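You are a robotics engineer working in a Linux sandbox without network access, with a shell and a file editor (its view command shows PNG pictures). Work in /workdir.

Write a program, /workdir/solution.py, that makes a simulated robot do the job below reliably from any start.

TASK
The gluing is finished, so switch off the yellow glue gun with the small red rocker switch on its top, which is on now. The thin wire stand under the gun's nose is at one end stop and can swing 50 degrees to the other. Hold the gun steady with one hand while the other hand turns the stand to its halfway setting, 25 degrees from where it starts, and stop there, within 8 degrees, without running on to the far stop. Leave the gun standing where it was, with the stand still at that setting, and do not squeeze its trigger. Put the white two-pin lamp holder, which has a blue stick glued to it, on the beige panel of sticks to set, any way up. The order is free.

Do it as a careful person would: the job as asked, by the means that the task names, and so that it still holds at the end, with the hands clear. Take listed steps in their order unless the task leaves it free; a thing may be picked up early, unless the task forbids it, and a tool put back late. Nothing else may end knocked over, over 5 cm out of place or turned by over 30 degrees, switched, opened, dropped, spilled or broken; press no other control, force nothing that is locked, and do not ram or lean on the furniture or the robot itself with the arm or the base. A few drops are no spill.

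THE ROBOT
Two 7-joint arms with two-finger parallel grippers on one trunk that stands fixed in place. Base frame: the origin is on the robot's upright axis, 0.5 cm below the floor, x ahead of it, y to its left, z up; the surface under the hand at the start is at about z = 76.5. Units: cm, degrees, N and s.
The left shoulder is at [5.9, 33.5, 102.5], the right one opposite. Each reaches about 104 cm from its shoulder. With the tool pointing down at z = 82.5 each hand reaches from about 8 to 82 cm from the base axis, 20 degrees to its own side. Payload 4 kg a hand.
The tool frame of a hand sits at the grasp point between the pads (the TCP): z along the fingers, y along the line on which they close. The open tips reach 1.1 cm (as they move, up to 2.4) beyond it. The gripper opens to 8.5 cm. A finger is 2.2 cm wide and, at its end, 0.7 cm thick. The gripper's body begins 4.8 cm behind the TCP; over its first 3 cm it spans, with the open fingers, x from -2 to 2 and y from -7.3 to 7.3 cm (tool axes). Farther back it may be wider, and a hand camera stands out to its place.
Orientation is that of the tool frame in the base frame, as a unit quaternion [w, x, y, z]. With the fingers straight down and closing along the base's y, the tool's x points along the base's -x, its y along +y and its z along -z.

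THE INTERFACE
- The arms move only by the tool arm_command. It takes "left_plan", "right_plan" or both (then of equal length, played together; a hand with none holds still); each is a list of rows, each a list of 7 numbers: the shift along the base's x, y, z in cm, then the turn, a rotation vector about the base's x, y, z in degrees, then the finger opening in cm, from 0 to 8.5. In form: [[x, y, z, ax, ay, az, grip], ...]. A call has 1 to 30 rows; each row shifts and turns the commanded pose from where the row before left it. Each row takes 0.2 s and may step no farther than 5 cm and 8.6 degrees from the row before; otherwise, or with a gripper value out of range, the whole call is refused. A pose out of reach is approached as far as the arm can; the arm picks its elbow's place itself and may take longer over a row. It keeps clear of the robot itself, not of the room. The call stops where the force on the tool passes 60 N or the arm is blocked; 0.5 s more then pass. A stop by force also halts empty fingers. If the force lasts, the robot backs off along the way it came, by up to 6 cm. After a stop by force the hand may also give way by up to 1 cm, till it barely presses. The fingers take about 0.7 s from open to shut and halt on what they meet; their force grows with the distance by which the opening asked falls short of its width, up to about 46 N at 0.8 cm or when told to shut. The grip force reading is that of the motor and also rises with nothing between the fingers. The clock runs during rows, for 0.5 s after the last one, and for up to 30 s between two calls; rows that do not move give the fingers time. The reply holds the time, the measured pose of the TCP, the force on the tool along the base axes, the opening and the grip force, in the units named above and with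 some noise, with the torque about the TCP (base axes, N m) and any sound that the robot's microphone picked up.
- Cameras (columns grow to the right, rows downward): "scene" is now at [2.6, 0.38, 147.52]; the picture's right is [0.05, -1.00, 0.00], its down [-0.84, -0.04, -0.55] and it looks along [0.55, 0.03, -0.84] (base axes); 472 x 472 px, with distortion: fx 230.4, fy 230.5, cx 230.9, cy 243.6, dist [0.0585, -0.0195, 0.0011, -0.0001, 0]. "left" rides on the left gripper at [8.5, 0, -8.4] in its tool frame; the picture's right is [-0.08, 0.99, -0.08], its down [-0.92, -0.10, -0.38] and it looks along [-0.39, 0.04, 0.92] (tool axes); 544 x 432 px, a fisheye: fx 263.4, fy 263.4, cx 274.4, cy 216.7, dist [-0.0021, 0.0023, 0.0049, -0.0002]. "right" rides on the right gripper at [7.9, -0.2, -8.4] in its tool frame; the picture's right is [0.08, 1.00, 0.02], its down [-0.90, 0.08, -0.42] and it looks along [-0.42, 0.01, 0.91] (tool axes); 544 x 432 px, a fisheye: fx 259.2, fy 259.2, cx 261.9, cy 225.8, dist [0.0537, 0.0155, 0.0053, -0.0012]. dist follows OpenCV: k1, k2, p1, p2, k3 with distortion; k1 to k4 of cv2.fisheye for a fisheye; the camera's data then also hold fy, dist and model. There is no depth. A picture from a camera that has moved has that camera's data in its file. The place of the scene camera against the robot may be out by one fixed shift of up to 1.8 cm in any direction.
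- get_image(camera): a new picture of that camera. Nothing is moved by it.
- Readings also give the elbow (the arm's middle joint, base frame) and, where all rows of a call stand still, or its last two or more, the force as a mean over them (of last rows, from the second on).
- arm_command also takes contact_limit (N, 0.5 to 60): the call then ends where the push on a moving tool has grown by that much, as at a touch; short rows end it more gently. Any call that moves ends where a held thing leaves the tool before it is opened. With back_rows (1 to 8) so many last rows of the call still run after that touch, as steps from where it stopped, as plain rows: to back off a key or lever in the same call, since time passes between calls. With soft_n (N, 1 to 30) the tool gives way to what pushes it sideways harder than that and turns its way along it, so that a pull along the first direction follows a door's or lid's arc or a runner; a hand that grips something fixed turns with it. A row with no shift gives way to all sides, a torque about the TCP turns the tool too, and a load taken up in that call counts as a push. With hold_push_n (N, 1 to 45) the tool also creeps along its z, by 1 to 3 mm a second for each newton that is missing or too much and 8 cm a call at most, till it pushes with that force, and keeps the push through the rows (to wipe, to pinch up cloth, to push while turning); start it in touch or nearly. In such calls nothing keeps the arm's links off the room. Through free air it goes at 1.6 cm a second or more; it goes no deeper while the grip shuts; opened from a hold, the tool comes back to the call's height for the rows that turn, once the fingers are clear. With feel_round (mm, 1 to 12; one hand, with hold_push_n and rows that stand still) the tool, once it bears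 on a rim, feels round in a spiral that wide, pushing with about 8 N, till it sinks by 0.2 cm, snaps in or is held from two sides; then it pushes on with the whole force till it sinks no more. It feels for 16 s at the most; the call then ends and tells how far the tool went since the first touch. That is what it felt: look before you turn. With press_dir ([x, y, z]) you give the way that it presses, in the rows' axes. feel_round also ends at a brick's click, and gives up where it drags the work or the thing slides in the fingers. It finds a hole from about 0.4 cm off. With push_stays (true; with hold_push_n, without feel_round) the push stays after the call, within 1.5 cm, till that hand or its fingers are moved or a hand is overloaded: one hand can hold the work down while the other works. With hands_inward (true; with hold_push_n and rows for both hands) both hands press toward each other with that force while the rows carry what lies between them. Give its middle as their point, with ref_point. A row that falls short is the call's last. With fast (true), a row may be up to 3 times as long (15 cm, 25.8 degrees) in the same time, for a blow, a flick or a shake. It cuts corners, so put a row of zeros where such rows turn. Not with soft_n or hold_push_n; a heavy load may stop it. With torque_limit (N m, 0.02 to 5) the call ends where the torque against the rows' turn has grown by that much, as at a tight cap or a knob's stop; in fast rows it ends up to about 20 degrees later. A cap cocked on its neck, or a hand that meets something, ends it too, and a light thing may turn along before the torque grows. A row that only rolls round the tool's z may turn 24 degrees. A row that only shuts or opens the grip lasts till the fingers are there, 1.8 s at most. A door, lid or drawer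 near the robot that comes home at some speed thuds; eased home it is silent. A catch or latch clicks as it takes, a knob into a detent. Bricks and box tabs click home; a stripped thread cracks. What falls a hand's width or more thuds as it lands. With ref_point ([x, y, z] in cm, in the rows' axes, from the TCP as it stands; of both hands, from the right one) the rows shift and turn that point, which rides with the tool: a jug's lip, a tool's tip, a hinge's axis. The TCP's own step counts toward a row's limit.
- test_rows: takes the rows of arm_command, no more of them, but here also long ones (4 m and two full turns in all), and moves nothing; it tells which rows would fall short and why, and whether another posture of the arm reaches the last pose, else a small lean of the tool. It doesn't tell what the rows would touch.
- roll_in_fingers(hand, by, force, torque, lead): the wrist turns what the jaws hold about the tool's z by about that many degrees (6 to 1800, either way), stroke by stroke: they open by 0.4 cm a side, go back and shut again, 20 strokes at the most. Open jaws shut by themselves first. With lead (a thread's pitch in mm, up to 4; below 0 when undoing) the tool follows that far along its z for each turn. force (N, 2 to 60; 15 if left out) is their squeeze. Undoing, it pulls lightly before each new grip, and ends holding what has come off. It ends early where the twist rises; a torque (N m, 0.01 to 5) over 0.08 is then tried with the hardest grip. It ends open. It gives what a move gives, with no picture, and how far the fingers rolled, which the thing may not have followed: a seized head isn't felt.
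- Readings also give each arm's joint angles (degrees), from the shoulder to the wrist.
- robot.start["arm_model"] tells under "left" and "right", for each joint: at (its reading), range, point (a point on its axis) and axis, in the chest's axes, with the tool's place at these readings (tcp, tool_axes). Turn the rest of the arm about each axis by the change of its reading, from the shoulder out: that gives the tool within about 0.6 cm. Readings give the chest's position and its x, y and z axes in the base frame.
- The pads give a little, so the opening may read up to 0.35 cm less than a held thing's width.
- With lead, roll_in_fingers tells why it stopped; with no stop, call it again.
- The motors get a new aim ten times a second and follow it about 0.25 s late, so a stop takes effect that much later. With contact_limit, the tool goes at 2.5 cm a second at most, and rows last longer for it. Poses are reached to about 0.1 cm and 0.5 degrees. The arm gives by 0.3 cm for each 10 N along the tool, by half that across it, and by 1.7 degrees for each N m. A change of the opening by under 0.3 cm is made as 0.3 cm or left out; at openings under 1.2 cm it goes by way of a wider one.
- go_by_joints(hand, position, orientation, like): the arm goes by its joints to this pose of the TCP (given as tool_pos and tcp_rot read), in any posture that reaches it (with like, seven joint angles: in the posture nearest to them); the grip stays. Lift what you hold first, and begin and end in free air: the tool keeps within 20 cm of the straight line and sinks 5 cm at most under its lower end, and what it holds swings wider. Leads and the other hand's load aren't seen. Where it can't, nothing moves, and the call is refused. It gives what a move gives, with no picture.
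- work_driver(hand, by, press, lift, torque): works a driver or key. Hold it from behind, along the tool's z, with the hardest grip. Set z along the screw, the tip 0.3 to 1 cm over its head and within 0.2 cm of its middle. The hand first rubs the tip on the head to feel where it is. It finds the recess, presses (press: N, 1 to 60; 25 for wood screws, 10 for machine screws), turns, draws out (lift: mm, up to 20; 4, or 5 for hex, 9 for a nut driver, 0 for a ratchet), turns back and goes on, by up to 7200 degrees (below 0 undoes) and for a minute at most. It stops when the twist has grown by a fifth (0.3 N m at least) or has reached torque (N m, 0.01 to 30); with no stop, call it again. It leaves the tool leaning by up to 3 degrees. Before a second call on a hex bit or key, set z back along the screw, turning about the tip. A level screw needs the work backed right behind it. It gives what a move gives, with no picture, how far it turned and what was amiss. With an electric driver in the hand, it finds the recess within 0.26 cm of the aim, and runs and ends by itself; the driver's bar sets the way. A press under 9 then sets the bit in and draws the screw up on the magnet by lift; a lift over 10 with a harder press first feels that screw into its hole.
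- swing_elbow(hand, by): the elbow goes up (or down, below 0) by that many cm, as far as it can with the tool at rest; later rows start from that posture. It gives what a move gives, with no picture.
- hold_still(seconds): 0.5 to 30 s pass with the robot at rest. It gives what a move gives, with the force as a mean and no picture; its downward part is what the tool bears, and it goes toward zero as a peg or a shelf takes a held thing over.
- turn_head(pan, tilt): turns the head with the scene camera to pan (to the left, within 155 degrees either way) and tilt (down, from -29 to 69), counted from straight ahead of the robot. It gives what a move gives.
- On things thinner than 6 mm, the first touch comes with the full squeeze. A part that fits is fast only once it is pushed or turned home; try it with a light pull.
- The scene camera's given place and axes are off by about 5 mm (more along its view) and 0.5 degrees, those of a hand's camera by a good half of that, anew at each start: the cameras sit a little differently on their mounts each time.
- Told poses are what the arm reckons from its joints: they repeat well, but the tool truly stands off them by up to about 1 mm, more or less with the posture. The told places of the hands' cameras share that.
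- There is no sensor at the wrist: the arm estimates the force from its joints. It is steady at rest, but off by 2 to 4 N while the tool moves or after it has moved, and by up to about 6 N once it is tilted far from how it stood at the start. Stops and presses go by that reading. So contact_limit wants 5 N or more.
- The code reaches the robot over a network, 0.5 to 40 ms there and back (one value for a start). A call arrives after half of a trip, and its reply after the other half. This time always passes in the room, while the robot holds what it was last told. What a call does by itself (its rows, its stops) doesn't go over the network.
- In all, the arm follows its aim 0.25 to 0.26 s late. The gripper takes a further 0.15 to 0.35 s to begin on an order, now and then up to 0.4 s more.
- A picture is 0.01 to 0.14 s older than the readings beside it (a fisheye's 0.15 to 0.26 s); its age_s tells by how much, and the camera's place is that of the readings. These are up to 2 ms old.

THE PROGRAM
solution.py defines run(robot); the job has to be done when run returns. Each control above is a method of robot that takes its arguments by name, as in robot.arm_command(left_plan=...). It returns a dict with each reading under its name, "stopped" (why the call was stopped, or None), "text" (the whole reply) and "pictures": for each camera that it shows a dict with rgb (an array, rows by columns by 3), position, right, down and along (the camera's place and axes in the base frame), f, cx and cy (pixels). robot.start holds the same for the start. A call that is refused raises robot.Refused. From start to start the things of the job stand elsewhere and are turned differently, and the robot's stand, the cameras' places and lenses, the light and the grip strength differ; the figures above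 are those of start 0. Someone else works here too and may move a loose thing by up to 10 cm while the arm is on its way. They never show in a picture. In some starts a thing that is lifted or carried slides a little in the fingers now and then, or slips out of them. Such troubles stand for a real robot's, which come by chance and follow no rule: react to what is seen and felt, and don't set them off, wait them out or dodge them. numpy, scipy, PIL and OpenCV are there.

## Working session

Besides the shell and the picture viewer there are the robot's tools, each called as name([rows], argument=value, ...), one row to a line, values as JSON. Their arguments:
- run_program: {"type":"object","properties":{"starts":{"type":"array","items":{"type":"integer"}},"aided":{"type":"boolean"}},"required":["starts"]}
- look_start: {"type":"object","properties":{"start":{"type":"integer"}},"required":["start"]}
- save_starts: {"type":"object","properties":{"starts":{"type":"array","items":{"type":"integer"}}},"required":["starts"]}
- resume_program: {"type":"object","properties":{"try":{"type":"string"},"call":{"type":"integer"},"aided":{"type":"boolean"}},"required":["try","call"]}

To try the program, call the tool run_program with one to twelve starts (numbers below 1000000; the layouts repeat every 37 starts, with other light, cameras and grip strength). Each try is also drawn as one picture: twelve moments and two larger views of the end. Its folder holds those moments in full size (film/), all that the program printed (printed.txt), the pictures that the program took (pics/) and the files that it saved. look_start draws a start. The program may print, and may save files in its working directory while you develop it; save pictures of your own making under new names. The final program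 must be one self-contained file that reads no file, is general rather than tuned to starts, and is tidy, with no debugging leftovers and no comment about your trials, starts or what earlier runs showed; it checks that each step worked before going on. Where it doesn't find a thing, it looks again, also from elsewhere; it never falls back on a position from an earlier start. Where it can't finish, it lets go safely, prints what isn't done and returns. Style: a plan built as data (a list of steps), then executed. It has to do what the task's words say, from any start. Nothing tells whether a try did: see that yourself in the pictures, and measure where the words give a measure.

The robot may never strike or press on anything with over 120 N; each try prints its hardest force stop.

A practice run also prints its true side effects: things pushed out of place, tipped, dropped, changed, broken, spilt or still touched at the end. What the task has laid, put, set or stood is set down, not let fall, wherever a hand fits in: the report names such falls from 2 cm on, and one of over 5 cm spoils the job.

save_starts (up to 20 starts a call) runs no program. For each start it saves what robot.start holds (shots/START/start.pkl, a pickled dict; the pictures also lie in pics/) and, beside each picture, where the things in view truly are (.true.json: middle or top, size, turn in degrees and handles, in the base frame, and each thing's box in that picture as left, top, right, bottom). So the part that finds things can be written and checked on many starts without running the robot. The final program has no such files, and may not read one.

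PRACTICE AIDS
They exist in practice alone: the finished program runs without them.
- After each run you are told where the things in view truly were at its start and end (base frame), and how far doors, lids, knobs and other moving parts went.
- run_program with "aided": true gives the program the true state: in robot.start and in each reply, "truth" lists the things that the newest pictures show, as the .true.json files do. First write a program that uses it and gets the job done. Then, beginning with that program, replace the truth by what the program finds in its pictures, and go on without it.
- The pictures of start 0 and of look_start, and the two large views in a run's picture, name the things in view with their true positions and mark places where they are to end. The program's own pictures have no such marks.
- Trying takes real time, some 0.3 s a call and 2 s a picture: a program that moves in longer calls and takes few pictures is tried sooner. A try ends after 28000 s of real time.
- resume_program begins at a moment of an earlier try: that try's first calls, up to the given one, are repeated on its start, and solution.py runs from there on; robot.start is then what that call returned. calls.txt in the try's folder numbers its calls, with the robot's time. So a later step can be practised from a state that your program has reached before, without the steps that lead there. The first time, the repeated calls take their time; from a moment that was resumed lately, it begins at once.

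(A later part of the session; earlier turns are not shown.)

```bash
cd /workdir; ls runs | tail -20; cat runs/012_start7/log.txt; cat runs/012_start7/printed.txt | tail -40
```

```text
009_start13
009_start16
009_start18
009_start21
009_start26
009_start3
009_start35
009_start36
009_start6
009_start7
010_start13
010_start16
010_start2
010_start21
010_start26
010_start3
010_start35
010_start7
011_start2
012_start7
== raise the hands t 0.0 shot 0 call 0
   cpu 0.0 w 8.51 8.51
== look for the lamp holder and the panel t 19.2 shot 0 call 4
   sight glue gun [0.92 0.77] [84.95 -6.78 80.03] up [ 0.01 -0.02  1.  ]
   sight panel of sticks [0.94 0.93] [ 45.36 -11.63  76.78] up [ 0.06 -0.02  1.  ]
   cpu 5.7 w 8.51 8.51
   table 76.22196203875946
== look closely at the lamp holder t 44.2 shot 8 call 28
   sight lamp holder [0.77 0.68 0.66 0.65] [78.18 10.71 76.16] up [-0.01 -0.05  1.  ]
   sight lamp holder [0.98 0.76 0.74 0.71] [78.04 10.7  76.15] up [ 0.01 -0.04  1.  ]
   cpu 10.7 w 8.51 8.51
== pick up the lamp holder t 64.5 shot 11 call 43
   choose pick_up_holder dislike 3.44 crowd 0.01 [77.81 10.34 79.33] hd 30 tilt 12 top 10.9
   confirm 0.9523811
   confirm 0.5925884
!! Trouble('the lamp holder is no longer where it was')
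   cpu 0.2 w 5.52 8.51
== look for the lamp holder and the panel t 85.0 shot 13 call 57
   sight glue gun [0.92 0.77] [84.96 -6.81 80.02] up [ 0.01 -0.02  1.  ]
   sight panel of sticks [0.96 0.92] [ 44.97 -10.88  76.4 ] up [ 0.01 -0.02  1.  ]
   cpu 3.8 w 8.51 8.51
   table 76.22196203875946
== look closely at the lamp holder t 113.3 shot 21 call 82
   sight lamp holder [0.78 0.69 0.67 0.65] [78.   10.79 76.07] up [ 0.01 -0.    1.  ]
   sight lamp holder [0.98 0.76 0.74 0.73] [78.04 10.7  76.18] up [ 0.01 -0.04  1.  ]
   cpu 10.9 w 8.51 8.51
== pick up the lamp holder t 133.9 shot 24 call 97
   choose pick_up_holder dislike 3.44 crowd 0.00 [77.8  10.33 79.36] hd 30 tilt 12 top 11.0
   confirm 0.9523811
   confirm 0.53912437
!! Trouble('the lamp holder is no longer where it was')
   cpu 0.2 w 5.52 8.51
== look for the lamp holder and the panel t 155.0 shot 26 call 111
!! Trouble('the right hand fell short')
   cpu 0.0 w 5.52 8.51
   call 121 test_rows None [] right hand would fall short: row 2 (row 2: joint 1, 6 at its end (1 is at the shoulder); short by 0.7 cm and 1
   call 122 test_rows None [] right hand would fall short: row 3 (row 3: joint 1, 6 at its end (1 is at the shoulder); short by 0.7 cm and 1
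   call 123 test_rows None [] right hand would fall short: row 3 (row 3: joint 1, 6 at its end (1 is at the shoulder); short by 0.7 cm and 1
   call 124 test_rows None [] right hand would fall short: row 3 (row 3: joint 1, 6 at its end (1 is at the shoulder); short by 0.7 cm and 1
   call 125 test_rows None [] right hand would fall short: row 3 (row 3: joint 1, 6 at its end (1 is at the shoulder); short by 0.7 cm and 1
== look for the lamp holder and the panel t 164.9 shot 28 call 125
!! Trouble('the right hand fell short')
   cpu 0.0 w 5.52 8.51
   call 135 test_rows None [] right hand would fall short: row 2 (row 2: joint 1, 6 at its end (1 is at the shoulder); short by 1.2 cm and 1
   call 136 test_rows None [] right hand would fall short: row 3 (row 3: joint 1, 6 at its end (1 is at the shoulder); short by 1.2 cm and 1
   call 137 test_rows None [] right hand would fall short: row 3 (row 3: joint 1, 6 at its end (1 is at the shoulder); short by 1.2 cm and 1
   call 138 test_rows None [] right hand would fall short: row 3 (row 3: joint 1, 6 at its end (1 is at the shoulder); short by 1.2 cm and 1
   call 139 test_rows None [] right hand would fall short: row 3 (row 3: joint 1, 6 at its end (1 is at the shoulder); short by 1.2 cm and 1
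== look for the lamp holder and the panel t 174.3 shot 30 call 139
   sight glue gun [0.92 0.77] [84.98 -6.82 79.99] up [ 0.   -0.02  1.  ]
   sight panel of sticks [0.92 0.92] [ 45.4  -11.67  76.82] up [0.01 0.07 1.  ]
   cpu 3.7 w 8.51 8.51
   table 76.22196203875946
== look closely at the lamp holder t 202.0 shot 38 call 164
   sight lamp holder [0.78 0.69 0.67 0.66] [78.13 10.9  75.95] up [-0.    0.03  1.  ]
   sight lamp holder [0.98 0.81 0.77 0.76] [78.09 10.67 76.05] up [ 0.02 -0.04  1.  ]
   cpu 11.1 w 8.51 8.51
== pick up the lamp holder t 220.6 shot 41 call 179
   choose pick_up_holder dislike 3.89 crowd 0.00 [77.79 10.29 79.53] hd 30 tilt 12 top 11.1
   confirm 0.9523811
   confirm 0.4629017
!! Trouble('the lamp holder is no longer where it was')
   cpu 0.3 w 5.52 8.51
== look for the lamp holder and the panel t 243.4 shot 43 call 193
   sight glue gun [0.92 0.76] [84.95 -6.8  80.03] up [ 0.   -0.03  1.  ]
   sight panel of sticks [0.96 0.93] [ 45.22 -11.67  76.6 ] up [0.   0.03 1.  ]
   cpu 3.9 w 8.51 8.51
   table 76.22196203875946
== look closely at the lamp holder t 271.9 shot 51 call 218
   sight lamp holder [0.76 0.7  0.67 0.65] [78.14 10.7  76.13] up [-0.   -0.05  1.  ]
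   sight lamp holder [0.98 0.74 0.73 0.69] [78.05 10.69 76.12] up [ 0.01 -0.04  1.  ]
   cpu 11.1 w 8.51 8.51
== pick up the lamp holder t 292.0 shot 54 call 233
   choose pick_up_holder dislike 3.44 crowd 0.03 [77.81 10.34 79.3 ] hd 30 tilt 12 top 10.9
   confirm 0.9523811
   confirm 0.6263009
!! Trouble('the lamp holder is no longer where it was')
   cpu 0.3 w 5.52 8.51
   call 246 test_rows None [] right hand would fall short: row 2 (row 2: joint 1, 6 at its end (1 is at the shoulder); short by 2.0 cm and 1
   call 247 test_rows None [] right hand would fall short: row 3 (row 3: joint 1, 6 at its end (1 is at the shoulder); short by 2.0 cm and 1
   call 248 test_rows None [] right hand would fall short: row 3 (row 3: joint 1, 6 at its end (1 is at the shoulder); short by 2.0 cm and 1
   call 249 test_rows None [] right hand would fall short: row 3 (row 3: joint 1, 6 at its end (1 is at the shoulder); short by 2.0 cm and 1
   call 250 test_rows None [] right hand would fall short: row 3 (row 3: joint 1, 6 at its end (1 is at the shoulder); short by 2.0 cm and 1
== look for the lamp holder and the panel t 312.0 shot 56 call 250
!! Trouble('the right hand fell short')
   cpu 0.0 w 5.52 8.51
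   call 260 test_rows None [] right hand would fall short: row 2 (row 2: joint 1, 6 at its end (1 is at the shoulder); short by 1.1 cm and 1
   call 261 test_rows None [] right hand would fall short: row 3 (row 3: joint 1, 6 at its end (1 is at the shoulder); short by 1.1 cm and 1
   call 262 test_rows None [] right hand would fall short: row 3 (row 3: joint 1, 6 at its end (1 is at the shoulder); short by 1.1 cm and 1
   call 263 test_rows None [] right hand would fall short: row 3 (row 3: joint 1, 6 at its end (1 is at the shoulder); short by 1.1 cm and 1
   call 264 test_rows None [] right hand would fall short: row 3 (row 3: joint 1, 6 at its end (1 is at the shoulder); short by 1.1 cm and 1
== look for the glue gun t 321.4 shot 58 call 264
   sight glue gun [0.91 0.77] [84.98 -6.8  79.97] up [ 0.   -0.03  1.  ]
   sight panel of sticks [0.94 0.94] [ 44.98 -10.85  76.3 ] up [ 0.03 -0.03  1.  ]
   cpu 4.0 w 8.51 8.51
   table 76.22196203875946
== look closely at the glue gun t 350.2 shot 66 call 289
   sight glue gun [0.91 0.77] [84.98 -6.8  79.97] up [ 0.   -0.03  1.  ]
   sight glue gun [0.96 0.84] [84.93 -6.8  80.09] up [-0.   -0.03  1.  ]
   cpu 4.1 w 8.51 8.51
== hold the glue gun by its handle t 367.8 shot 69 call 304
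   choose hold_gun dislike 0.50 crowd 0.07 [ 81.51 -20.3   80.62] hd 75 tilt 38 top 12.3
   confirm 0.952381
   confirm 0.934394
   sight glue gun [0.87 0.74] [84.94 -6.76 80.12] up [-0.   -0.03  1.  ]
   cpu 1.8 w 0.0 2.93
== switch the glue gun off t 393.4 shot 74 call 331
   choose switch_off dislike 0.33 crowd 0.00 [83.89 -9.67 91.15] hd -51 tilt 43 top 17.4
   glow 0.9377834
   glow 1.0801307
   glow 1.0253521
   glow 0.59892803
   cpu 2.3 w 0.0 2.93
== turn the stand halfway t 420.2 shot 78 call 351
   choose sweep_stand dislike 0.00 crowd 0.00 [81.53 -5.02 79.63] hd -42 tilt 35 top 9.2
   stand 2.0 (0.0, [85.0, -7.0, 80.7], [-0.97, 0.25, 0.03]) [84.97 -6.86 80.56] [-0.97  0.25  0.04]
   stand 7.25 (10.4, [85.0, -7.0, 80.7], [-0.97, 0.25, 0.03]) [84.97 -6.98 81.11] [-0.98  0.21 -0.03]
   stand 19.5 (32.2, [85.0, -7.0, 80.7], [-0.97, 0.25, 0.03]) [85.09 -7.   81.21] [-0.98  0.18 -0.09]
   stand 23.5 (40.1, [85.0, -7.0, 80.7], [-0.97, 0.25, 0.03]) [85.11 -7.02 81.18] [-0.98  0.18 -0.09]
   stand 22.25 (40.1, [85.0, -7.0, 80.7], [-0.97, 0.25, 0.03]) [85.13 -7.04 81.2 ] [-0.98  0.18 -0.09]
   stand 24.0 (42.5, [85.0, -7.0, 80.7], [-0.97, 0.25, 0.03]) [85.14 -7.01 81.17] [-0.98  0.18 -0.1 ]
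   cpu 5.7 w 0.0 2.93
== let go of the glue gun t 464.9 shot 85 call 381
   cpu 0.0 w 0.0 6.51
== check that the gun stands with its stand halfway t 471.2 shot 85 call 385
   sight glue gun [0.96 0.86] [84.94 -6.28 78.58] up [0.1  0.01 1.  ]
   stand None (50.0, [84.9, -6.3, 78.7], [-0.97, 0.25, -0.01]) [84.94 -6.28 78.58] [-0.97  0.25 -0.01]
   stand 47.0 (50.0, [84.9, -6.3, 78.7], [-0.97, 0.25, -0.01]) [84.94 -6.28 78.58] [-0.97  0.25 -0.01]
   stand 49.25 (50.0, [84.9, -6.3, 78.7], [-0.97, 0.25, -0.01]) [84.94 -6.28 78.58] [-0.97  0.25 -0.01]
!! Trouble('the stand has gone to 48 degrees')
   cpu 2.4 w 0.0 6.51
== look for the glue gun t 488.6 shot 88 call 404
   sight glue gun [0.92 0.73] [84.92 -6.31 78.57] up [0.11 0.01 0.99]
   sight panel of sticks [0.92 0.92] [ 45.73 -11.53  76.79] up [0.03 0.07 1.  ]
   cpu 4.0 w 8.51 8.51
   table 76.22196203875946
== look closely at the glue gun t 519.5 shot 96 call 430
   sight glue gun [0.92 0.73] [84.92 -6.31 78.57] up [0.11 0.01 0.99]
   sight glue gun [0.95 0.84] [84.91 -6.29 78.63] up [0.1  0.01 0.99]
   cpu 4.1 w 8.51 8.51
== hold the glue gun by its handle t 536.0 shot 99 call 445
   choose hold_gun dislike 0.00 crowd 0.07 [ 81.53 -19.67  80.58] hd 75 tilt 32 top 12.8
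   confirm 0.94440806
   confirm 0.9316161
   sight glue gun [0.83 0.68] [84.82 -5.19 79.18] up [-0.02  0.01  1.  ]
!! Trouble('the glue gun is not to be seen in the hand')
   cpu 1.9 w 0.0 2.93
== look for the glue gun t 573.1 shot 104 call 478
!! Trouble('the right hand fell short')
   cpu 0.0 w 0.0 8.51
   call 489 test_rows None [] right hand would fall short: row 2 (row 2: joint 1, 6 at its end (1 is at the shoulder); short by 0.8 cm and 1
   call 490 test_rows None [] right hand would fall short: row 3 (row 3: joint 1, 6 at its end (1 is at the shoulder); short by 0.8 cm and 1
   call 491 test_rows None [] right hand would fall short: row 3 (row 3: joint 1, 6 at its end (1 is at the shoulder); short by 0.8 cm and 1
   call 492 test_rows None [] right hand would fall short: row 3 (row 3: joint 1, 6 at its end (1 is at the shoulder); short by 0.8 cm and 1
   call 493 test_rows None [] right hand would fall short: row 3 (row 3: joint 1, 6 at its end (1 is at the shoulder); short by 0.8 cm and 1
== look for the glue gun t 584.5 shot 106 call 493
!! Trouble('the right hand fell short')
   cpu 0.0 w 0.0 8.51
== take the hands away t 596.1 shot 108 call 504
   call 507 test_rows None [] right hand would fall short: row 2 (row 2: joint 1, 6 at its end (1 is at the shoulder); short by 0.4 cm and 1
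   call 508 test_rows None [] right hand would fall short: row 3 (row 3: joint 1, 6 at its end (1 is at the shoulder); short by 0.4 cm and 1
   call 509 test_rows None [] right hand would fall short: row 3 (row 3: joint 1, 6 at its end (1 is at the shoulder); short by 0.4 cm and 1
   call 510 test_rows None [] right hand would fall short: row 3 (row 3: joint 1, 6 at its end (1 is at the shoulder); short by 0.4 cm and 1
   call 511 test_rows None [] right hand would fall short: row 3 (row 3: joint 1, 6 at its end (1 is at the shoulder); short by 0.4 cm and 1
!! Trouble('the right hand has no free way within its reach')
   cpu 0.0 w 0.0 8.51
   call 514 test_rows None [] right hand would fall short: row 2 (row 2: joint 1, 6 at its end (1 is at the shoulder); short by 0.4 cm and 1
   call 515 test_rows None [] right hand would fall short: row 3 (row 3: joint 1, 6 at its end (1 is at the shoulder); short by 0.4 cm and 1
   call 516 test_rows None [] right hand would fall short: row 3 (row 3: joint 1, 6 at its end (1 is at the shoulder); short by 0.4 cm and 1
   call 517 test_rows None [] right hand would fall short: row 3 (row 3: joint 1, 6 at its end (1 is at the shoulder); short by 0.4 cm and 1
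   call 518 test_rows None [] right hand would fall short: row 3 (row 3: joint 1, 6 at its end (1 is at the shoulder); short by 0.4 cm and 1
== take the hands away t 597.7 shot 108 call 518
   call 521 test_rows None [] right hand would fall short: row 2 (row 2: joint 1, 6 at its end (1 is at the shoulder); short by 0.4 cm and 1
   call 522 test_rows None [] right hand would fall short: row 3 (row 3: joint 1, 6 at its end (1 is at the shoulder); short by 0.4 cm and 1
   call 523 test_rows None [] right hand would fall short: row 3 (row 3: joint 1, 6 at its end (1 is at the shoulder); short by 0.4 cm and 1
   call 524 test_rows None [] right hand would fall short: row 3 (row 3: joint 1, 6 at its end (1 is at the shoulder); short by 0.4 cm and 1
   call 525 test_rows None [] right hand would fall short: row 3 (row 3: joint 1, 6 at its end (1 is at the shoulder); short by 0.4 cm and 1
!! Trouble('the right hand has no free way within its reach')
   cpu 0.0 w 0.0 8.51
   call 528 test_rows None [] right hand would fall short: row 2 (row 2: joint 1, 6 at its end (1 is at the shoulder); short by 0.4 cm and 1
   call 529 test_rows None [] right hand would fall short: row 3 (row 3: joint 1, 6 at its end (1 is at the shoulder); short by 0.4 cm and 1
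   call 530 test_rows None [] right hand would fall short: row 3 (row 3: joint 1, 6 at its end (1 is at the shoulder); short by 0.4 cm and 1
   call 531 test_rows None [] right hand would fall short: row 3 (row 3: joint 1, 6 at its end (1 is at the shoulder); short by 0.4 cm and 1
   call 532 test_rows None [] right hand would fall short: row 3 (row 3: joint 1, 6 at its end (1 is at the shoulder); short by 0.4 cm and 1
Could not pick up the lamp holder: the lamp holder is no longer where it was.
Could not pick up the lamp holder: the lamp holder is no longer where it was.
Could not look for the lamp holder and the panel: the right hand fell short.
Could not let go safely: the right hand has no free way within its reach.
Could not look for the lamp holder and the panel: the right hand fell short.
Could not let go safely: the right hand has no free way within its reach.
Could not pick up the lamp holder: the lamp holder is no longer where it was.
Could not pick up the lamp holder: the lamp holder is no longer where it was.
Could not let go safely: the right hand has no free way within its reach.
Could not look for the lamp holder and the panel: the right hand fell short.
Could not let go safely: the right hand has no free way within its reach.
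Could not check that the gun stands with its stand halfway: the stand has gone to 48 degrees.
Could not hold the glue gun by its handle: the glue gun is not to be seen in the hand.
Could not look for the glue gun: the right hand fell short.
Could not let go safely: the right hand has no free way within its reach.
Could not look for the glue gun: the right hand fell short.
Could not take the hands away: the right hand has no free way within its reach.
Could not let go safely: the right hand has no free way within its reach.
Could not take the hands away: the right hand has no free way within its reach.
Could not let go safely: the right hand has no free way within its reach.
Not done: look for the lamp holder and the panel; look closely at the lamp holder; pick up the lamp holder; carry the lamp holder over the panel; set the lamp holder down on the panel; check that the lamp holder lies on the panel; look for the glue gun; look closely at the glue gun; hold the glue gun by its handle; switch the glue gun off; turn the stand halfway; let go of the glue gun; check that the gun stands with its stand halfway; take the hands away.
```

```bash
cd /workdir/dev; wc -l src/*.py rec.py; cat src/60_arms.py src/70_bench.py
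```

```text
  109 src/10_geometry.py
   84 src/20_shapes.py
  177 src/30_pictures.py
   93 src/40_table.py
  144 src/50_things.py
   19 src/55_stand.py
   75 src/60_arms.py
  124 src/70_bench.py
  347 src/80_steps.py
   56 src/90_plan.py
   62 rec.py
 1290 total
# ------------------------------------------------------------------------------------------ the arms

def row_between(start, end):
    return np.r_[end.place - start.place, turn_between(start.axes, end.axes)]


class Arms:
    """The robot's controls, in terms of poses."""

    def __init__(self, robot):
        self.robot = robot
        self.reading = robot.start
        self.opening = dict.fromkeys(HANDS, FULLY_OPEN)
        self.faults = dict.fromkeys(HANDS, Pose())

    def tool(self, hand):
        axes = Rotation.from_quat(np.roll(self.reading[f"{hand}_tcp_rot"], -1)).as_matrix()
        return Pose(self.reading[f"{hand}_tool_pos"], axes)

    def width(self, hand):
        return self.reading[f"{hand}_gripper_width"]

    def other_hand(self, hand):
        other, = set(HANDS) - {hand}
        return self.tool(other).carry(hand_balls(self.width(other)))

    def play(self, hand, rows, **limits):
        """Plays rows of shifts and turns; tells whether they ran to their end."""
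        rows = [[*map(float, row), float(self.opening[hand])] for row in rows]
        for first in range(0, len(rows), 30):
            self.reading = self.robot.arm_command(**{f"{hand}_plan": rows[first:first + 30]}, **limits)
            if self.reading["stopped"]:
                return False
        return True

    def rows_along(self, hand, route, step):
        rows = []
        for start, end in zip([self.tool(hand), *route], route):
            distance, angle = start.gap(end)
            count = 1 + int(max(distance / step, angle / min(8, 4 * step)))
            rows += [row_between(start, end) / count] * count
        return rows

    def reaches(self, hand, route):
        rows = [[*map(float, row_between(start, end)), FULLY_OPEN] for start, end in zip([self.tool(hand), *route], route)]
        return "fall short" not in self.robot.test_rows(**{f"{hand}_plan": rows})["text"]

    def move(self, hand, *route, step=4):
        if not self.play(hand, self.rows_along(hand, route, step)):
            raise Trouble(f"the {hand} hand was stopped: {self.reading['stopped']}")
        distance, angle = self.tool(hand).gap(route[-1])
        if distance > 1 or angle > 5:
            raise Trouble(f"the {hand} hand fell short")

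    def touches(self, hand, goal, force, step=0.5):
        """Feels its way toward a pose; tells whether it met something."""
        return not self.play(hand, self.rows_along(hand, [goal], step), contact_limit=force)

    def grip(self, hand, opening):
        if opening != self.opening[hand]:
            self.opening[hand] = opening
            self.play(hand, np.zeros((2, 6)))
        return self.width(hand)

    def take_posture(self, hand, pose, joints):
        orientation = np.roll(Rotation.from_matrix(pose.axes).as_quat(), 1)
        self.reading = self.robot.go_by_joints(hand=hand, position=pose.place.tolist(),
                                               orientation=orientation.tolist(), like=joints)

    def look(self, hand):
        self.reading = self.robot.hold_still(seconds=0.5)
        picture = self.robot.get_image(camera=hand)["pictures"][hand]
        return View(picture, hand, self.tool(hand), self.width(hand), self.other_hand(hand)).correct(self.faults[hand])


# ------------------------------------------------------------------------------ moving among the things

SURE = 0.84                 # the likeness from which a thing counts as found
OVER_EVERYTHING = 31        # a height of the TCP that clears all that stands on the table
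LOOKING = axes_along(slanted(-20, 35), X)
STANCES = [(-12, 11, 16), (-13, -8, 16), (-7, 1, 11)]


def in_reach(hand, pose):
    return WRIST_REACH[0] < length(pose.backed(WRIST_TO_TCP).place - SHOULDERS[hand]) < WRIST_REACH[1]


class Bench:
    """The arms, what is known of the table, and how far the work has come."""

    def __init__(self, robot):
        self.arms = Arms(robot)
        self.table = None
        self.heights = None
        self.distances = None
        self.overview = []
        self.poses = {}
        self.way_out = dict.fromkeys(HANDS, ())
        self.attempt = 0
        self.holder_in_hand = None
        self.gun_in_hand = None
        self.gun_at_rest = None
        self.stand = 0
        self.switched_off = False

    def note(self, thing, pose):
        """Keeps a thing's pose; from now on its own shape stands for it, not its blur in the map."""
        self.poses[thing] = pose
        shadow = pose.carry(thing.bulk) * [1, 1, 0, 1]
        top = np.max(pose(thing.bulk[:, :3])[:, 2] - self.table, initial=0)
        blur = gaps(floor_plan(WORK_AREA, 1, 0), 0, shadow) < 1.5 + 0.45 * top
        self.heights[blur & (self.heights < 1.5 * top + 3)] = 0
        self.distances = distance_to_obstacles(self.heights)

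    def crowding(self, hand, route, opening, load=NO_BALLS):
        """For the places along a route: 0 with ample room, 1 or more where the hand would touch something."""
        balls = np.vstack([hand_balls(opening), load])
        places, radii = swept(balls, route), balls[:, 3]
        wrists = swept(np.array([(0, 0, -WRIST_TO_TCP, 0)]), route)
        forearm = wrists + np.array([[7], [14], [21]]) * (unit(SHOULDERS[hand] - wrists) + 0.15 * Z)
        places, radii = np.hstack([places, forearm]), np.r_[radii, [4.5] * 3]
        corner = (WORK_AREA[0][0], WORK_AREA[1][0], self.table)
        mapped = ndimage.map_coordinates(self.distances, np.moveaxis(places - corner, -1, 0), order=1, cval=99)
        known = np.vstack([NO_BALLS, *(pose.carry(thing.bulk) for thing, pose in self.poses.items())])
        shares = [(mapped - radii) / 3,
                  (gaps(places, radii, self.arms.other_hand(hand)[::2]) - 1.5) / 3,
                  gaps(places, radii, known) / (0.4 + 0.5 * radii),
                  (places[..., 2] - radii - self.table) / 0.5]
        return np.maximum(0, 1 - np.min(shares, axis=(0, 2))) ** 2

    def choose(self, hand, options, opening, load=NO_BALLS):
        """The best of some options (dislike, route): in reach, with room, and liked."""
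        options = [option for option in options if all(in_reach(hand, pose) for pose in option[1][1:])]
        allowed = max(1, 1.1 * self.crowding(hand, [self.arms.tool(hand)], opening, load).max())
        queue = [(dislike, False, number) for number, (dislike, _) in enumerate(options)]
        heapq.heapify(queue)
        while queue:
            dislike, weighed, number = heapq.heappop(queue)
            route = options[number][1]
            if not weighed:
                crowding = self.crowding(hand, route, opening, load)
                if crowding.max() < allowed:
                    heapq.heappush(queue, (dislike + 10 * (crowding.max() + crowding.mean()), True, number))
            elif self.arms.reaches(hand, route):
                return route
        raise Trouble(f"the {hand} hand has no free way within its reach")

    def travel(self, hand, goal):
        """Goes to a pose, over whatever is in between."""
        start = self.arms.tool(hand)

        def raised(pose, height):
            pose = pose.shifted(Z * max(0, self.table + height - pose.place[2]))
            drawn_in = (pose.shifted(unit(SHOULDERS[hand] - pose.place) * [by, by, 0]) for by in range(25))
            return next((each for each in drawn_in if in_reach(hand, each)), pose)

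        options = [(0, [start, goal])] + [(height / 40, [start, raised(start, height), raised(goal, height), goal])
                                          for height in (14, 20, 25, OVER_EVERYTHING)]
        self.arms.move(hand, *self.choose(hand, options, self.arms.opening[hand])[1:])

    def withdraw(self, hand):
        route, self.way_out[hand] = self.way_out[hand], ()
        if route:
            self.arms.move(hand, *route, step=1.5)

    def look_at(self, target, stances=STANCES):
        """Views of a place by the left hand's camera."""
        views = []
        for stance in stances:
            poses = [(length(shift) / 8, Pose(target + stance + shift, LOOKING))
                     for shift in product(range(-24, 13, 3), (-5, 0, 5), range(0, 19, 3))]
            pose, = self.choose("left", [(dislike, [pose]) for dislike, pose in poses if in_reach("left", pose)],
                                self.arms.opening["left"])
            self.travel("left", pose)
            views.append(self.arms.look("left"))
        return views

    def seen_near(self, thing, views, place):
        """Looks for a thing round a place and notes it; tells whether it is there."""
        score, pose = sightings(thing, views, [(middle - 13, middle + 13) for middle in place[:2]], self.table)[0]
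        if score >= SURE:
            self.note(thing, pose)
        return score >= SURE

    def find(self, thing):
        """Looks closely at the likeliest places in the overview, one after the other."""
        tried = []
        for _, guess in sightings(thing, self.overview, WORK_AREA, self.table):
            if len(tried) < 3 and all(length(guess.place - place) > 9 for place in tried):
                tried.append(guess.place)
                if self.seen_near(thing, self.look_at(guess(thing.bulk[:, :3].mean(0))), guess.place):
                    return
        raise Trouble(f"the {thing.name} is not to be seen")

    def confirm(self, thing, view):
        if likeness(thing, [view], self.poses[thing]) < 0.7:
            raise Trouble(f"the {thing.name} is no longer where it was")
```

```bash
cd /workdir/dev; cat src/80_steps.py src/90_plan.py
```

```text
# ----------------------------------------------------------------------------------------- the steps

def overlooking(hand, x, y, z, heading, tilt):
    return Pose((x, y, z), axes_along(slanted(heading, tilt), X if hand == "left" else -Y))


# Where each hand looks over the table from. It waits at the last of these.
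LOOKOUTS = {"right": [overlooking("right", *each) for each in (
                (38, -16, 112, 55, 30), (70, -18, 110, 65, 25), (55, -42, 112, 65, 35))],
            "left": [overlooking("left", *each) for each in (
                (34, 20, 112, -10, 28), (46, 0, 112, -15, 25), (68, 2, 110, -20, 28), (72, 24, 110, -20, 25),
                (50, 38, 112, -25, 30))]}
POSTURES = {"left": [0, 20, 0, 80, 0, 60, 0], "right": [0, 20, 0, 80, 0, 60, -90]}


def raise_hands(bench):
    for hand in HANDS:
        tool = bench.arms.tool(hand)
        bench.arms.move(hand, Pose([*tool.place[:2], 114], tool.axes))
    for hand, lookouts in LOOKOUTS.items():
        bench.arms.take_posture(hand, lookouts[-1], POSTURES[hand])


def look_over_table(bench):
    aside = turn(Z * 110 * bench.attempt) @ X * 3 * min(bench.attempt, 1)
    bench.overview = []
    for hand, lookouts in LOOKOUTS.items():
        bench.arms.grip(hand, FULLY_OPEN)
        for lookout in lookouts:
            bench.arms.move(hand, lookout.shifted(aside))
            bench.overview.append(bench.arms.look(hand))
    if bench.table is None:
        bench.table, bench.arms.faults = calibrate(bench.overview)
    bench.poses = {}
    bench.heights = obstacle_heights(bench.overview, bench.table)
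    bench.distances = distance_to_obstacles(bench.heights)
    for thing in (GUN, PANEL):
        score, pose = sightings(thing, bench.overview, WORK_AREA, bench.table)[0]
        if score > 0.7:
            bench.note(thing, pose)


def clear_hands(bench):
    for hand in HANDS:
        bench.withdraw(hand)
        bench.travel(hand, LOOKOUTS[hand][-1])


# The lamp holder

CARRYING_HEIGHT = 3.5
HOLDER_MIDDLE = (0.3, 0.5, 2.3)


def find_holder(bench):
    if PANEL not in bench.poses:
        raise Trouble(f"the {PANEL.name} is not to be seen")
    bench.find(HOLDER)


def holder_grasps(holder):
    """Ways to take the holder from above, across its round body and clear of its stick."""
    axis = holder.axes[:, 2]
    upright = axis[2] > 0.9
    across = holder.axes[:, 0] if upright else unit(np.cross(axis, Z))
    spot = holder((0, -0.3, 1.9) if upright else (0, 0, 0.9))
    slants = [(0, 0), *product(range(0, 360, 30), (6, 12, 18, 24, 32))]
    for (heading, tilt), side, depth in product(slants, (-1, 1), (1.3, 1.6, 1.9)):
        down = slanted(heading, tilt)
        grasp = Pose(spot, axes_along(down, np.cross(side * across, down))).backed(depth)
        fingers = grasp.carry(gripper_balls(3.3))
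        if gaps(fingers[:, :3], fingers[:, 3], holder.carry(STICK_BULK)).min() > 0.1:
            twist = 1 - grasp.axes[:, 0] @ unit([1, -0.5, 0])
            yield tilt / 12 + twist + 1.5 * depth, [grasp.backed(8), grasp.backed(8), grasp]


def pick_up_holder(bench):
    arms, holder = bench.arms, bench.poses[HOLDER]
    above, *_, grasp = bench.choose("left", holder_grasps(holder), 5.5)
    arms.grip("left", 5.5)
    bench.travel("left", above)
    bench.confirm(HOLDER, arms.look("left"))
    bench.way_out["left"] = [above]
    if arms.touches("left", grasp, 10):
        raise Trouble("the fingers met something on the way down")
    bench.confirm(HOLDER, arms.look("left"))
    arms.grip("left", 3.9)
    if not 2.3 < arms.grip("left", 0) < 4:
        raise Trouble("the lamp holder is not between the fingers")
    bench.holder_in_hand = arms.tool("left").inverse() @ bench.poses.pop(HOLDER)
    arms.move("left", grasp.shifted(Z * CARRYING_HEIGHT), step=1)
    check_holder_held(bench)


def check_holder_held(bench):
    if bench.arms.width("left") < 1.5:
        raise Trouble("the lamp holder has slipped out")


def ways_to_panel(start, middle, goal):
    """Routes that bring a point that rides with the tool over a goal: straight, round things or over them."""
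    for twist in (0, 30, -30, 60, -60, 90, -90):
        end = start.turned(Z * twist, middle).shifted((goal - middle) * [1, 1, 0])
        aside = np.cross(Z, unit(end.place - start.place))
        for share, detour, rise in product((0.15, 0.35, 0.6, 0.85), range(-28, 29, 4), (0, 3, 11, 25)):
            corner = start.toward(end, share).shifted(aside * detour)
            route = [start, *(pose.shifted(Z * rise) for pose in (start.shifted(-X * rise / 4), corner, end)), end]
            yield abs(twist) / 150 + abs(detour) / 25 + rise / 4, route


def carry_holder(bench):
    arms = bench.arms
    for _ in range(4):
        start, panel = arms.tool("left"), bench.poses[PANEL]
        middle = (start @ bench.holder_in_hand)(HOLDER_MIDDLE)
        if length((panel.place - middle)[:2]) < 1:
            return
        load = bench.holder_in_hand.carry(HOLDER.bulk)
        arms.move("left", *bench.choose("left", ways_to_panel(start, middle, panel.place), 3.3, load)[1:], step=2.5)
        check_holder_held(bench)
        if not bench.seen_near(PANEL, [arms.look(hand) for hand in HANDS], panel.place):
            raise Trouble(f"the {PANEL.name} is no longer where it was")
    raise Trouble("the lamp holder does not get over the panel")


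def set_down_holder(bench):
    arms = bench.arms
    check_holder_held(bench)
    tool = arms.tool("left")
    balls = (tool @ bench.holder_in_hand).carry(HOLDER_BALLS)
    height = np.min(balls[:, 2] - balls[:, 3]) - bench.table
    arms.touches("left", tool.shifted(-Z * (height + 0.2)), 6, step=0.25)
    check_holder_held(bench)
    release_holder(bench)


def release_holder(bench):
    arms = bench.arms
    arms.grip("left", arms.width("left") + 0.6)
    arms.grip("left", 5.5)
    bench.holder_in_hand = None
    bench.way_out["left"] = [arms.tool("left").backed(9)]
    bench.withdraw("left")


def check_holder(bench):
    place = bench.poses[PANEL].place
    views = bench.look_at(place + Z * 2.5)
    if not all(bench.seen_near(thing, views, place) for thing in (PANEL, HOLDER)):
        raise Trouble("the lamp holder is not to be seen on the panel")
    if abs((bench.poses[PANEL].inverse() @ bench.poses[HOLDER])(HOLDER_MIDDLE)[:2]).max() > 3:
        raise Trouble("the lamp holder does not lie well on the panel")


# The glue gun

HANDLE_SPOT = np.array([13.5, 0, 0])
HANDLE_DIRECTION = unit([0.68, 0, -0.74])
BUTT = np.array([15, 0, -PIVOT_HEIGHT])
HALFWAY = 25


def find_gun(bench):
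    bench.find(GUN)


def handle_grasps(gun):
    """Ways to take the handle from behind, with the fingertips short of the trigger."""
    for tilt, lean in product((38, 32, 44), np.arange(0, 30, 1.5)):
        square = Pose(HANDLE_SPOT, axes_along(slanted(180, tilt), X)).backed(0.7)
        grasp = gun @ square.turned(HANDLE_DIRECTION * lean, HANDLE_SPOT)
        behind = gun @ square.turned(HANDLE_DIRECTION * (lean + 5), HANDLE_SPOT).backed(10)
        yield abs(tilt - 38) / 4 + lean / 3, [behind, behind, grasp]


def hold_gun(bench):
    arms = bench.arms
    behind, *_, grasp = bench.choose("right", handle_grasps(bench.poses[GUN]), 6.5)
    arms.grip("right", 6.5)
    bench.travel("right", behind)
    bench.confirm(GUN, arms.look("left"))
    bench.way_out["right"] = [behind]
    if arms.touches("right", grasp, 12):
        raise Trouble("the fingers met something on the way to the handle")
    bench.confirm(GUN, arms.look("left"))
    arms.grip("right", 3.8)
    if not 2.4 < arms.grip("right", 0) < 3.7:
        raise Trouble("the handle is not between the fingers")
    arms.grip("left", 0)
    if not bench.seen_near(GUN, bench.look_at(bench.poses[GUN]((4, 0, 4))), bench.poses[GUN].place):
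        raise Trouble("the glue gun is not to be seen in the hand")
    bench.gun_at_rest = bench.poses[GUN]
    bench.gun_in_hand = arms.tool("right").inverse() @ bench.gun_at_rest


def tip_gun(bench, height):
    """Tips the gun about the butt of its handle till the stand's pivot is that much higher than at rest."""
    gun = bench.gun_at_rest @ Pose().turned(Y * np.degrees(height / BUTT[0]), BUTT)
    bench.arms.move("right", gun @ bench.gun_in_hand.inverse(), step=0.12)
    bench.poses[GUN] = gun


def measure_gun(bench):
    """A view by the left hand from where it is, with the gun's pose brought up to date."""
    view = bench.arms.look("left")
    bench.poses[GUN] = fit(GUN, [view], bench.poses[GUN], (0.2, 0.2, 0.1, 1, 1, 1))
    return view


def check_gun_held(bench):
    if bench.arms.width("right") < 2.2:
        raise Trouble("the glue gun has slipped out")


def fingertip_at(axes, tip_point, place):
    """The pose that brings a point of the shut fingers' end face to a place."""
    return Pose(place - axes @ (*tip_point, tip_reach(0)), axes)


def rocker_glow(view, gun):
    """How bright the rocker is against the barrel in front of it; it is lit while on."""
    spots = lattice((-0.3, 0, -2, 2), (-0.15, 0, 0.15), (0.2,))[:, :, 0]
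    red = sample(view.colour[..., 0], view.project((gun @ ROCKER)(spots)))
    return np.median(red[:2]) / np.median(red[2:])


def switch_off(bench):
    if bench.switched_off:
        return
    arms = bench.arms

    def over_rocker(axes, height):
        return fingertip_at(axes, (-1.1, 0), (bench.poses[GUN] @ ROCKER)((-0.88, -0.15, height)))

    leans = {lean: (bench.poses[GUN] @ ROCKER).axes @ axes_along(slanted(90, lean), Y) for lean in range(5, 46, 5)}
    above, _ = bench.choose("left", [(abs(lean - 30) / 15, [over_rocker(axes, 4), over_rocker(axes, 1.2)])
                                     for lean, axes in leans.items() if in_reach("left", over_rocker(axes, 4))], 0)
    bench.travel("left", above)
    bench.way_out["left"] = [above]
    lit = rocker_glow(measure_gun(bench), bench.poses[GUN])
    for force, depth in ((10, 0), (18, 0.4), (30, 0.9)):
        check_gun_held(bench)
        arms.move("left", over_rocker(above.axes, 1.2), step=1.5)
        arms.touches("left", over_rocker(above.axes, -depth), force, step=0.12)
        clicked = "click" in arms.reading["text"]
        arms.move("left", above, step=1.5)
        if clicked or rocker_glow(measure_gun(bench), bench.poses[GUN]) < 0.88 * lit:
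            bench.switched_off = True
            return
    raise Trouble("the rocker does not tip over")


def touching_shift(tool, angle, way):
    """How far along the gun the shut fingers, going that way, meet the stand when it is at an angle."""
    shifts = way * np.arange(-5, 5, 0.02)
    wire = tool.inverse()(stand_wire(angle) - shifts[:, None, None] * X)
    inside = (abs(wire[..., :2]) < (1.2, PAD_THICKNESS + 0.2)).all(2) & (wire[..., 2] < tip_reach(0) + 0.1)
    return shifts[inside.any(1).argmax()]


def stand_approaches(gun, angle, way):
    """Ways to set the shut fingers beside the stand's leg and sweep it to halfway."""
    for heading, tilt in product(range(30, 101, 10), (20, 26, 32, 38, 44)):
        tool = fingertip_at(axes_along(slanted(heading, tilt), Z), (0, way * PAD_THICKNESS), (0, -2.75, -3.15))
        ready = gun @ tool.shifted(X * (touching_shift(tool, angle, way) - 1.1 * way))
        end = gun @ tool.shifted(X * touching_shift(tool, HALFWAY, way))
        yield abs(heading - 75 + 15 * way) / 30 + abs(tilt - 38) / 12, [ready.backed(7), ready.backed(7), ready, end]


def read_stand(bench):
    angle = stand_angle(measure_gun(bench), bench.poses[GUN])
    if angle is None:
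        raise Trouble("the wire stand is not to be seen")
    bench.stand = angle
    return angle


def sweep_stand(bench, way):
    """Pushes the stand toward halfway in shrinking strokes, with a look after each."""
    arms = bench.arms
    above, *_, ready, _ = bench.choose("left", stand_approaches(bench.poses[GUN], bench.stand, way), 0)
    bench.travel("left", above)
    tool = bench.poses[GUN].inverse() @ ready
    measure_gun(bench)
    ready = bench.poses[GUN] @ tool
    bench.way_out["left"] = [above]
    if arms.touches("left", ready, 10):
        raise Trouble("the fingers met something beside the stand")
    bench.way_out["left"] = [ready, above]
    angle, lag = read_stand(bench), 0
    for _ in range(8):
        if way * (HALFWAY - angle) < 1.5:
            break
        check_gun_held(bench)
        stroke = touching_shift(tool, HALFWAY if abs(HALFWAY - angle) < 8 else angle + 0.6 * (HALFWAY - angle), way)
        arms.touches("left", bench.poses[GUN] @ tool.shifted(X * (stroke + lag)), 20, step=0.2)
        arms.move("left", ready, step=1)
        angle = read_stand(bench)
        lag += np.clip(stroke - touching_shift(tool, angle, way), -0.4, 0.4)
    bench.withdraw("left")


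def turn_stand(bench):
    tip_gun(bench, 0.6)  # the stand's foot sticks while it bears the nose
    for _ in range(3):
        sweep_stand(bench, 1 if bench.stand < HALFWAY else -1)
        if abs(bench.stand - HALFWAY) <= 3.5:
            return
    raise Trouble(f"the stand stays at {bench.stand:.0f} degrees")


def stand_height(angle):
    return -stand_wire(angle)[-1, 2]


def release_gun(bench):
    tip_gun(bench, bench.table + stand_height(bench.stand) + 0.1 - bench.gun_at_rest.place[2])
    bench.arms.grip("right", 3.6)
    bench.arms.grip("right", 6.5)
    bench.gun_in_hand = None
    bench.withdraw("right")


def check_gun(bench):
    views = bench.look_at(bench.poses[GUN]((2, 0, 4)))
    if not bench.seen_near(GUN, views, bench.poses[GUN].place):
        raise Trouble("the glue gun is not to be seen standing")
    angles = [angle for view in views if (angle := stand_angle(view, bench.poses[GUN])) is not None]
    bench.stand = np.median(angles or bench.stand)
    if abs(bench.stand - HALFWAY) > 6:
        raise Trouble(f"the stand has gone to {bench.stand:.0f} degrees")


def let_go(bench):
    """Sets down whatever is held and takes the hands away."""
    if bench.holder_in_hand:
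        (set_down_holder if bench.arms.width("left") > 1.5 else release_holder)(bench)
    elif bench.arms.width("left") > 0.5:
        bench.arms.grip("left", max(5.5, bench.arms.opening["left"]))
    bench.withdraw("left")
    if bench.gun_in_hand:
        release_gun(bench)
    bench.arms.grip("right", max(6.5, bench.arms.opening["right"]))
    if bench.distances is not None:
        clear_hands(bench)


# ------------------------------------------------------------------------------------------ the plan

@dataclass
class Step:
    name: str
    action: Callable
    attempts: int = 0   # above zero: the work starts over from this step after trouble, that often at most


PLAN = [
    Step("raise the hands", raise_hands, attempts=2),

    Step("look for the lamp holder and the panel", look_over_table, attempts=7),
    Step("look closely at the lamp holder", find_holder),
    Step("pick up the lamp holder", pick_up_holder),
    Step("carry the lamp holder over the panel", carry_holder),
    Step("set the lamp holder down on the panel", set_down_holder),
    Step("check that the lamp holder lies on the panel", check_holder),

    Step("look for the glue gun", look_over_table, attempts=4),
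    Step("look closely at the glue gun", find_gun),
    Step("hold the glue gun by its handle", hold_gun),
    Step("switch the glue gun off", switch_off),
    Step("turn the stand halfway", turn_stand),
    Step("let go of the glue gun", release_gun),
    Step("check that the gun stands with its stand halfway", check_gun),

    Step("take the hands away", clear_hands, attempts=2),
]


def stages(plan):
    starts = [number for number, step in enumerate(plan) if step.attempts]
    return [plan[start:end] for start, end in zip(starts, starts[1:] + [None])]


def run(robot):
    bench = Bench(robot)

    def succeeds(step):
        try:
            step.action(bench)
        except (Trouble, robot.Refused) as trouble:
            print(f"Could not {step.name}: {trouble}.")
            return False
        return True

    undone = []
    for stage in stages(PLAN):
        for bench.attempt in range(stage[0].attempts):
            left_over = list(dropwhile(succeeds, stage))
            succeeds(Step("let go safely", let_go))
            if not left_over:
                break
        undone += left_over
    print("Not done: " + "; ".join(step.name for step in undone) + "." if undone else "All done.")
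```

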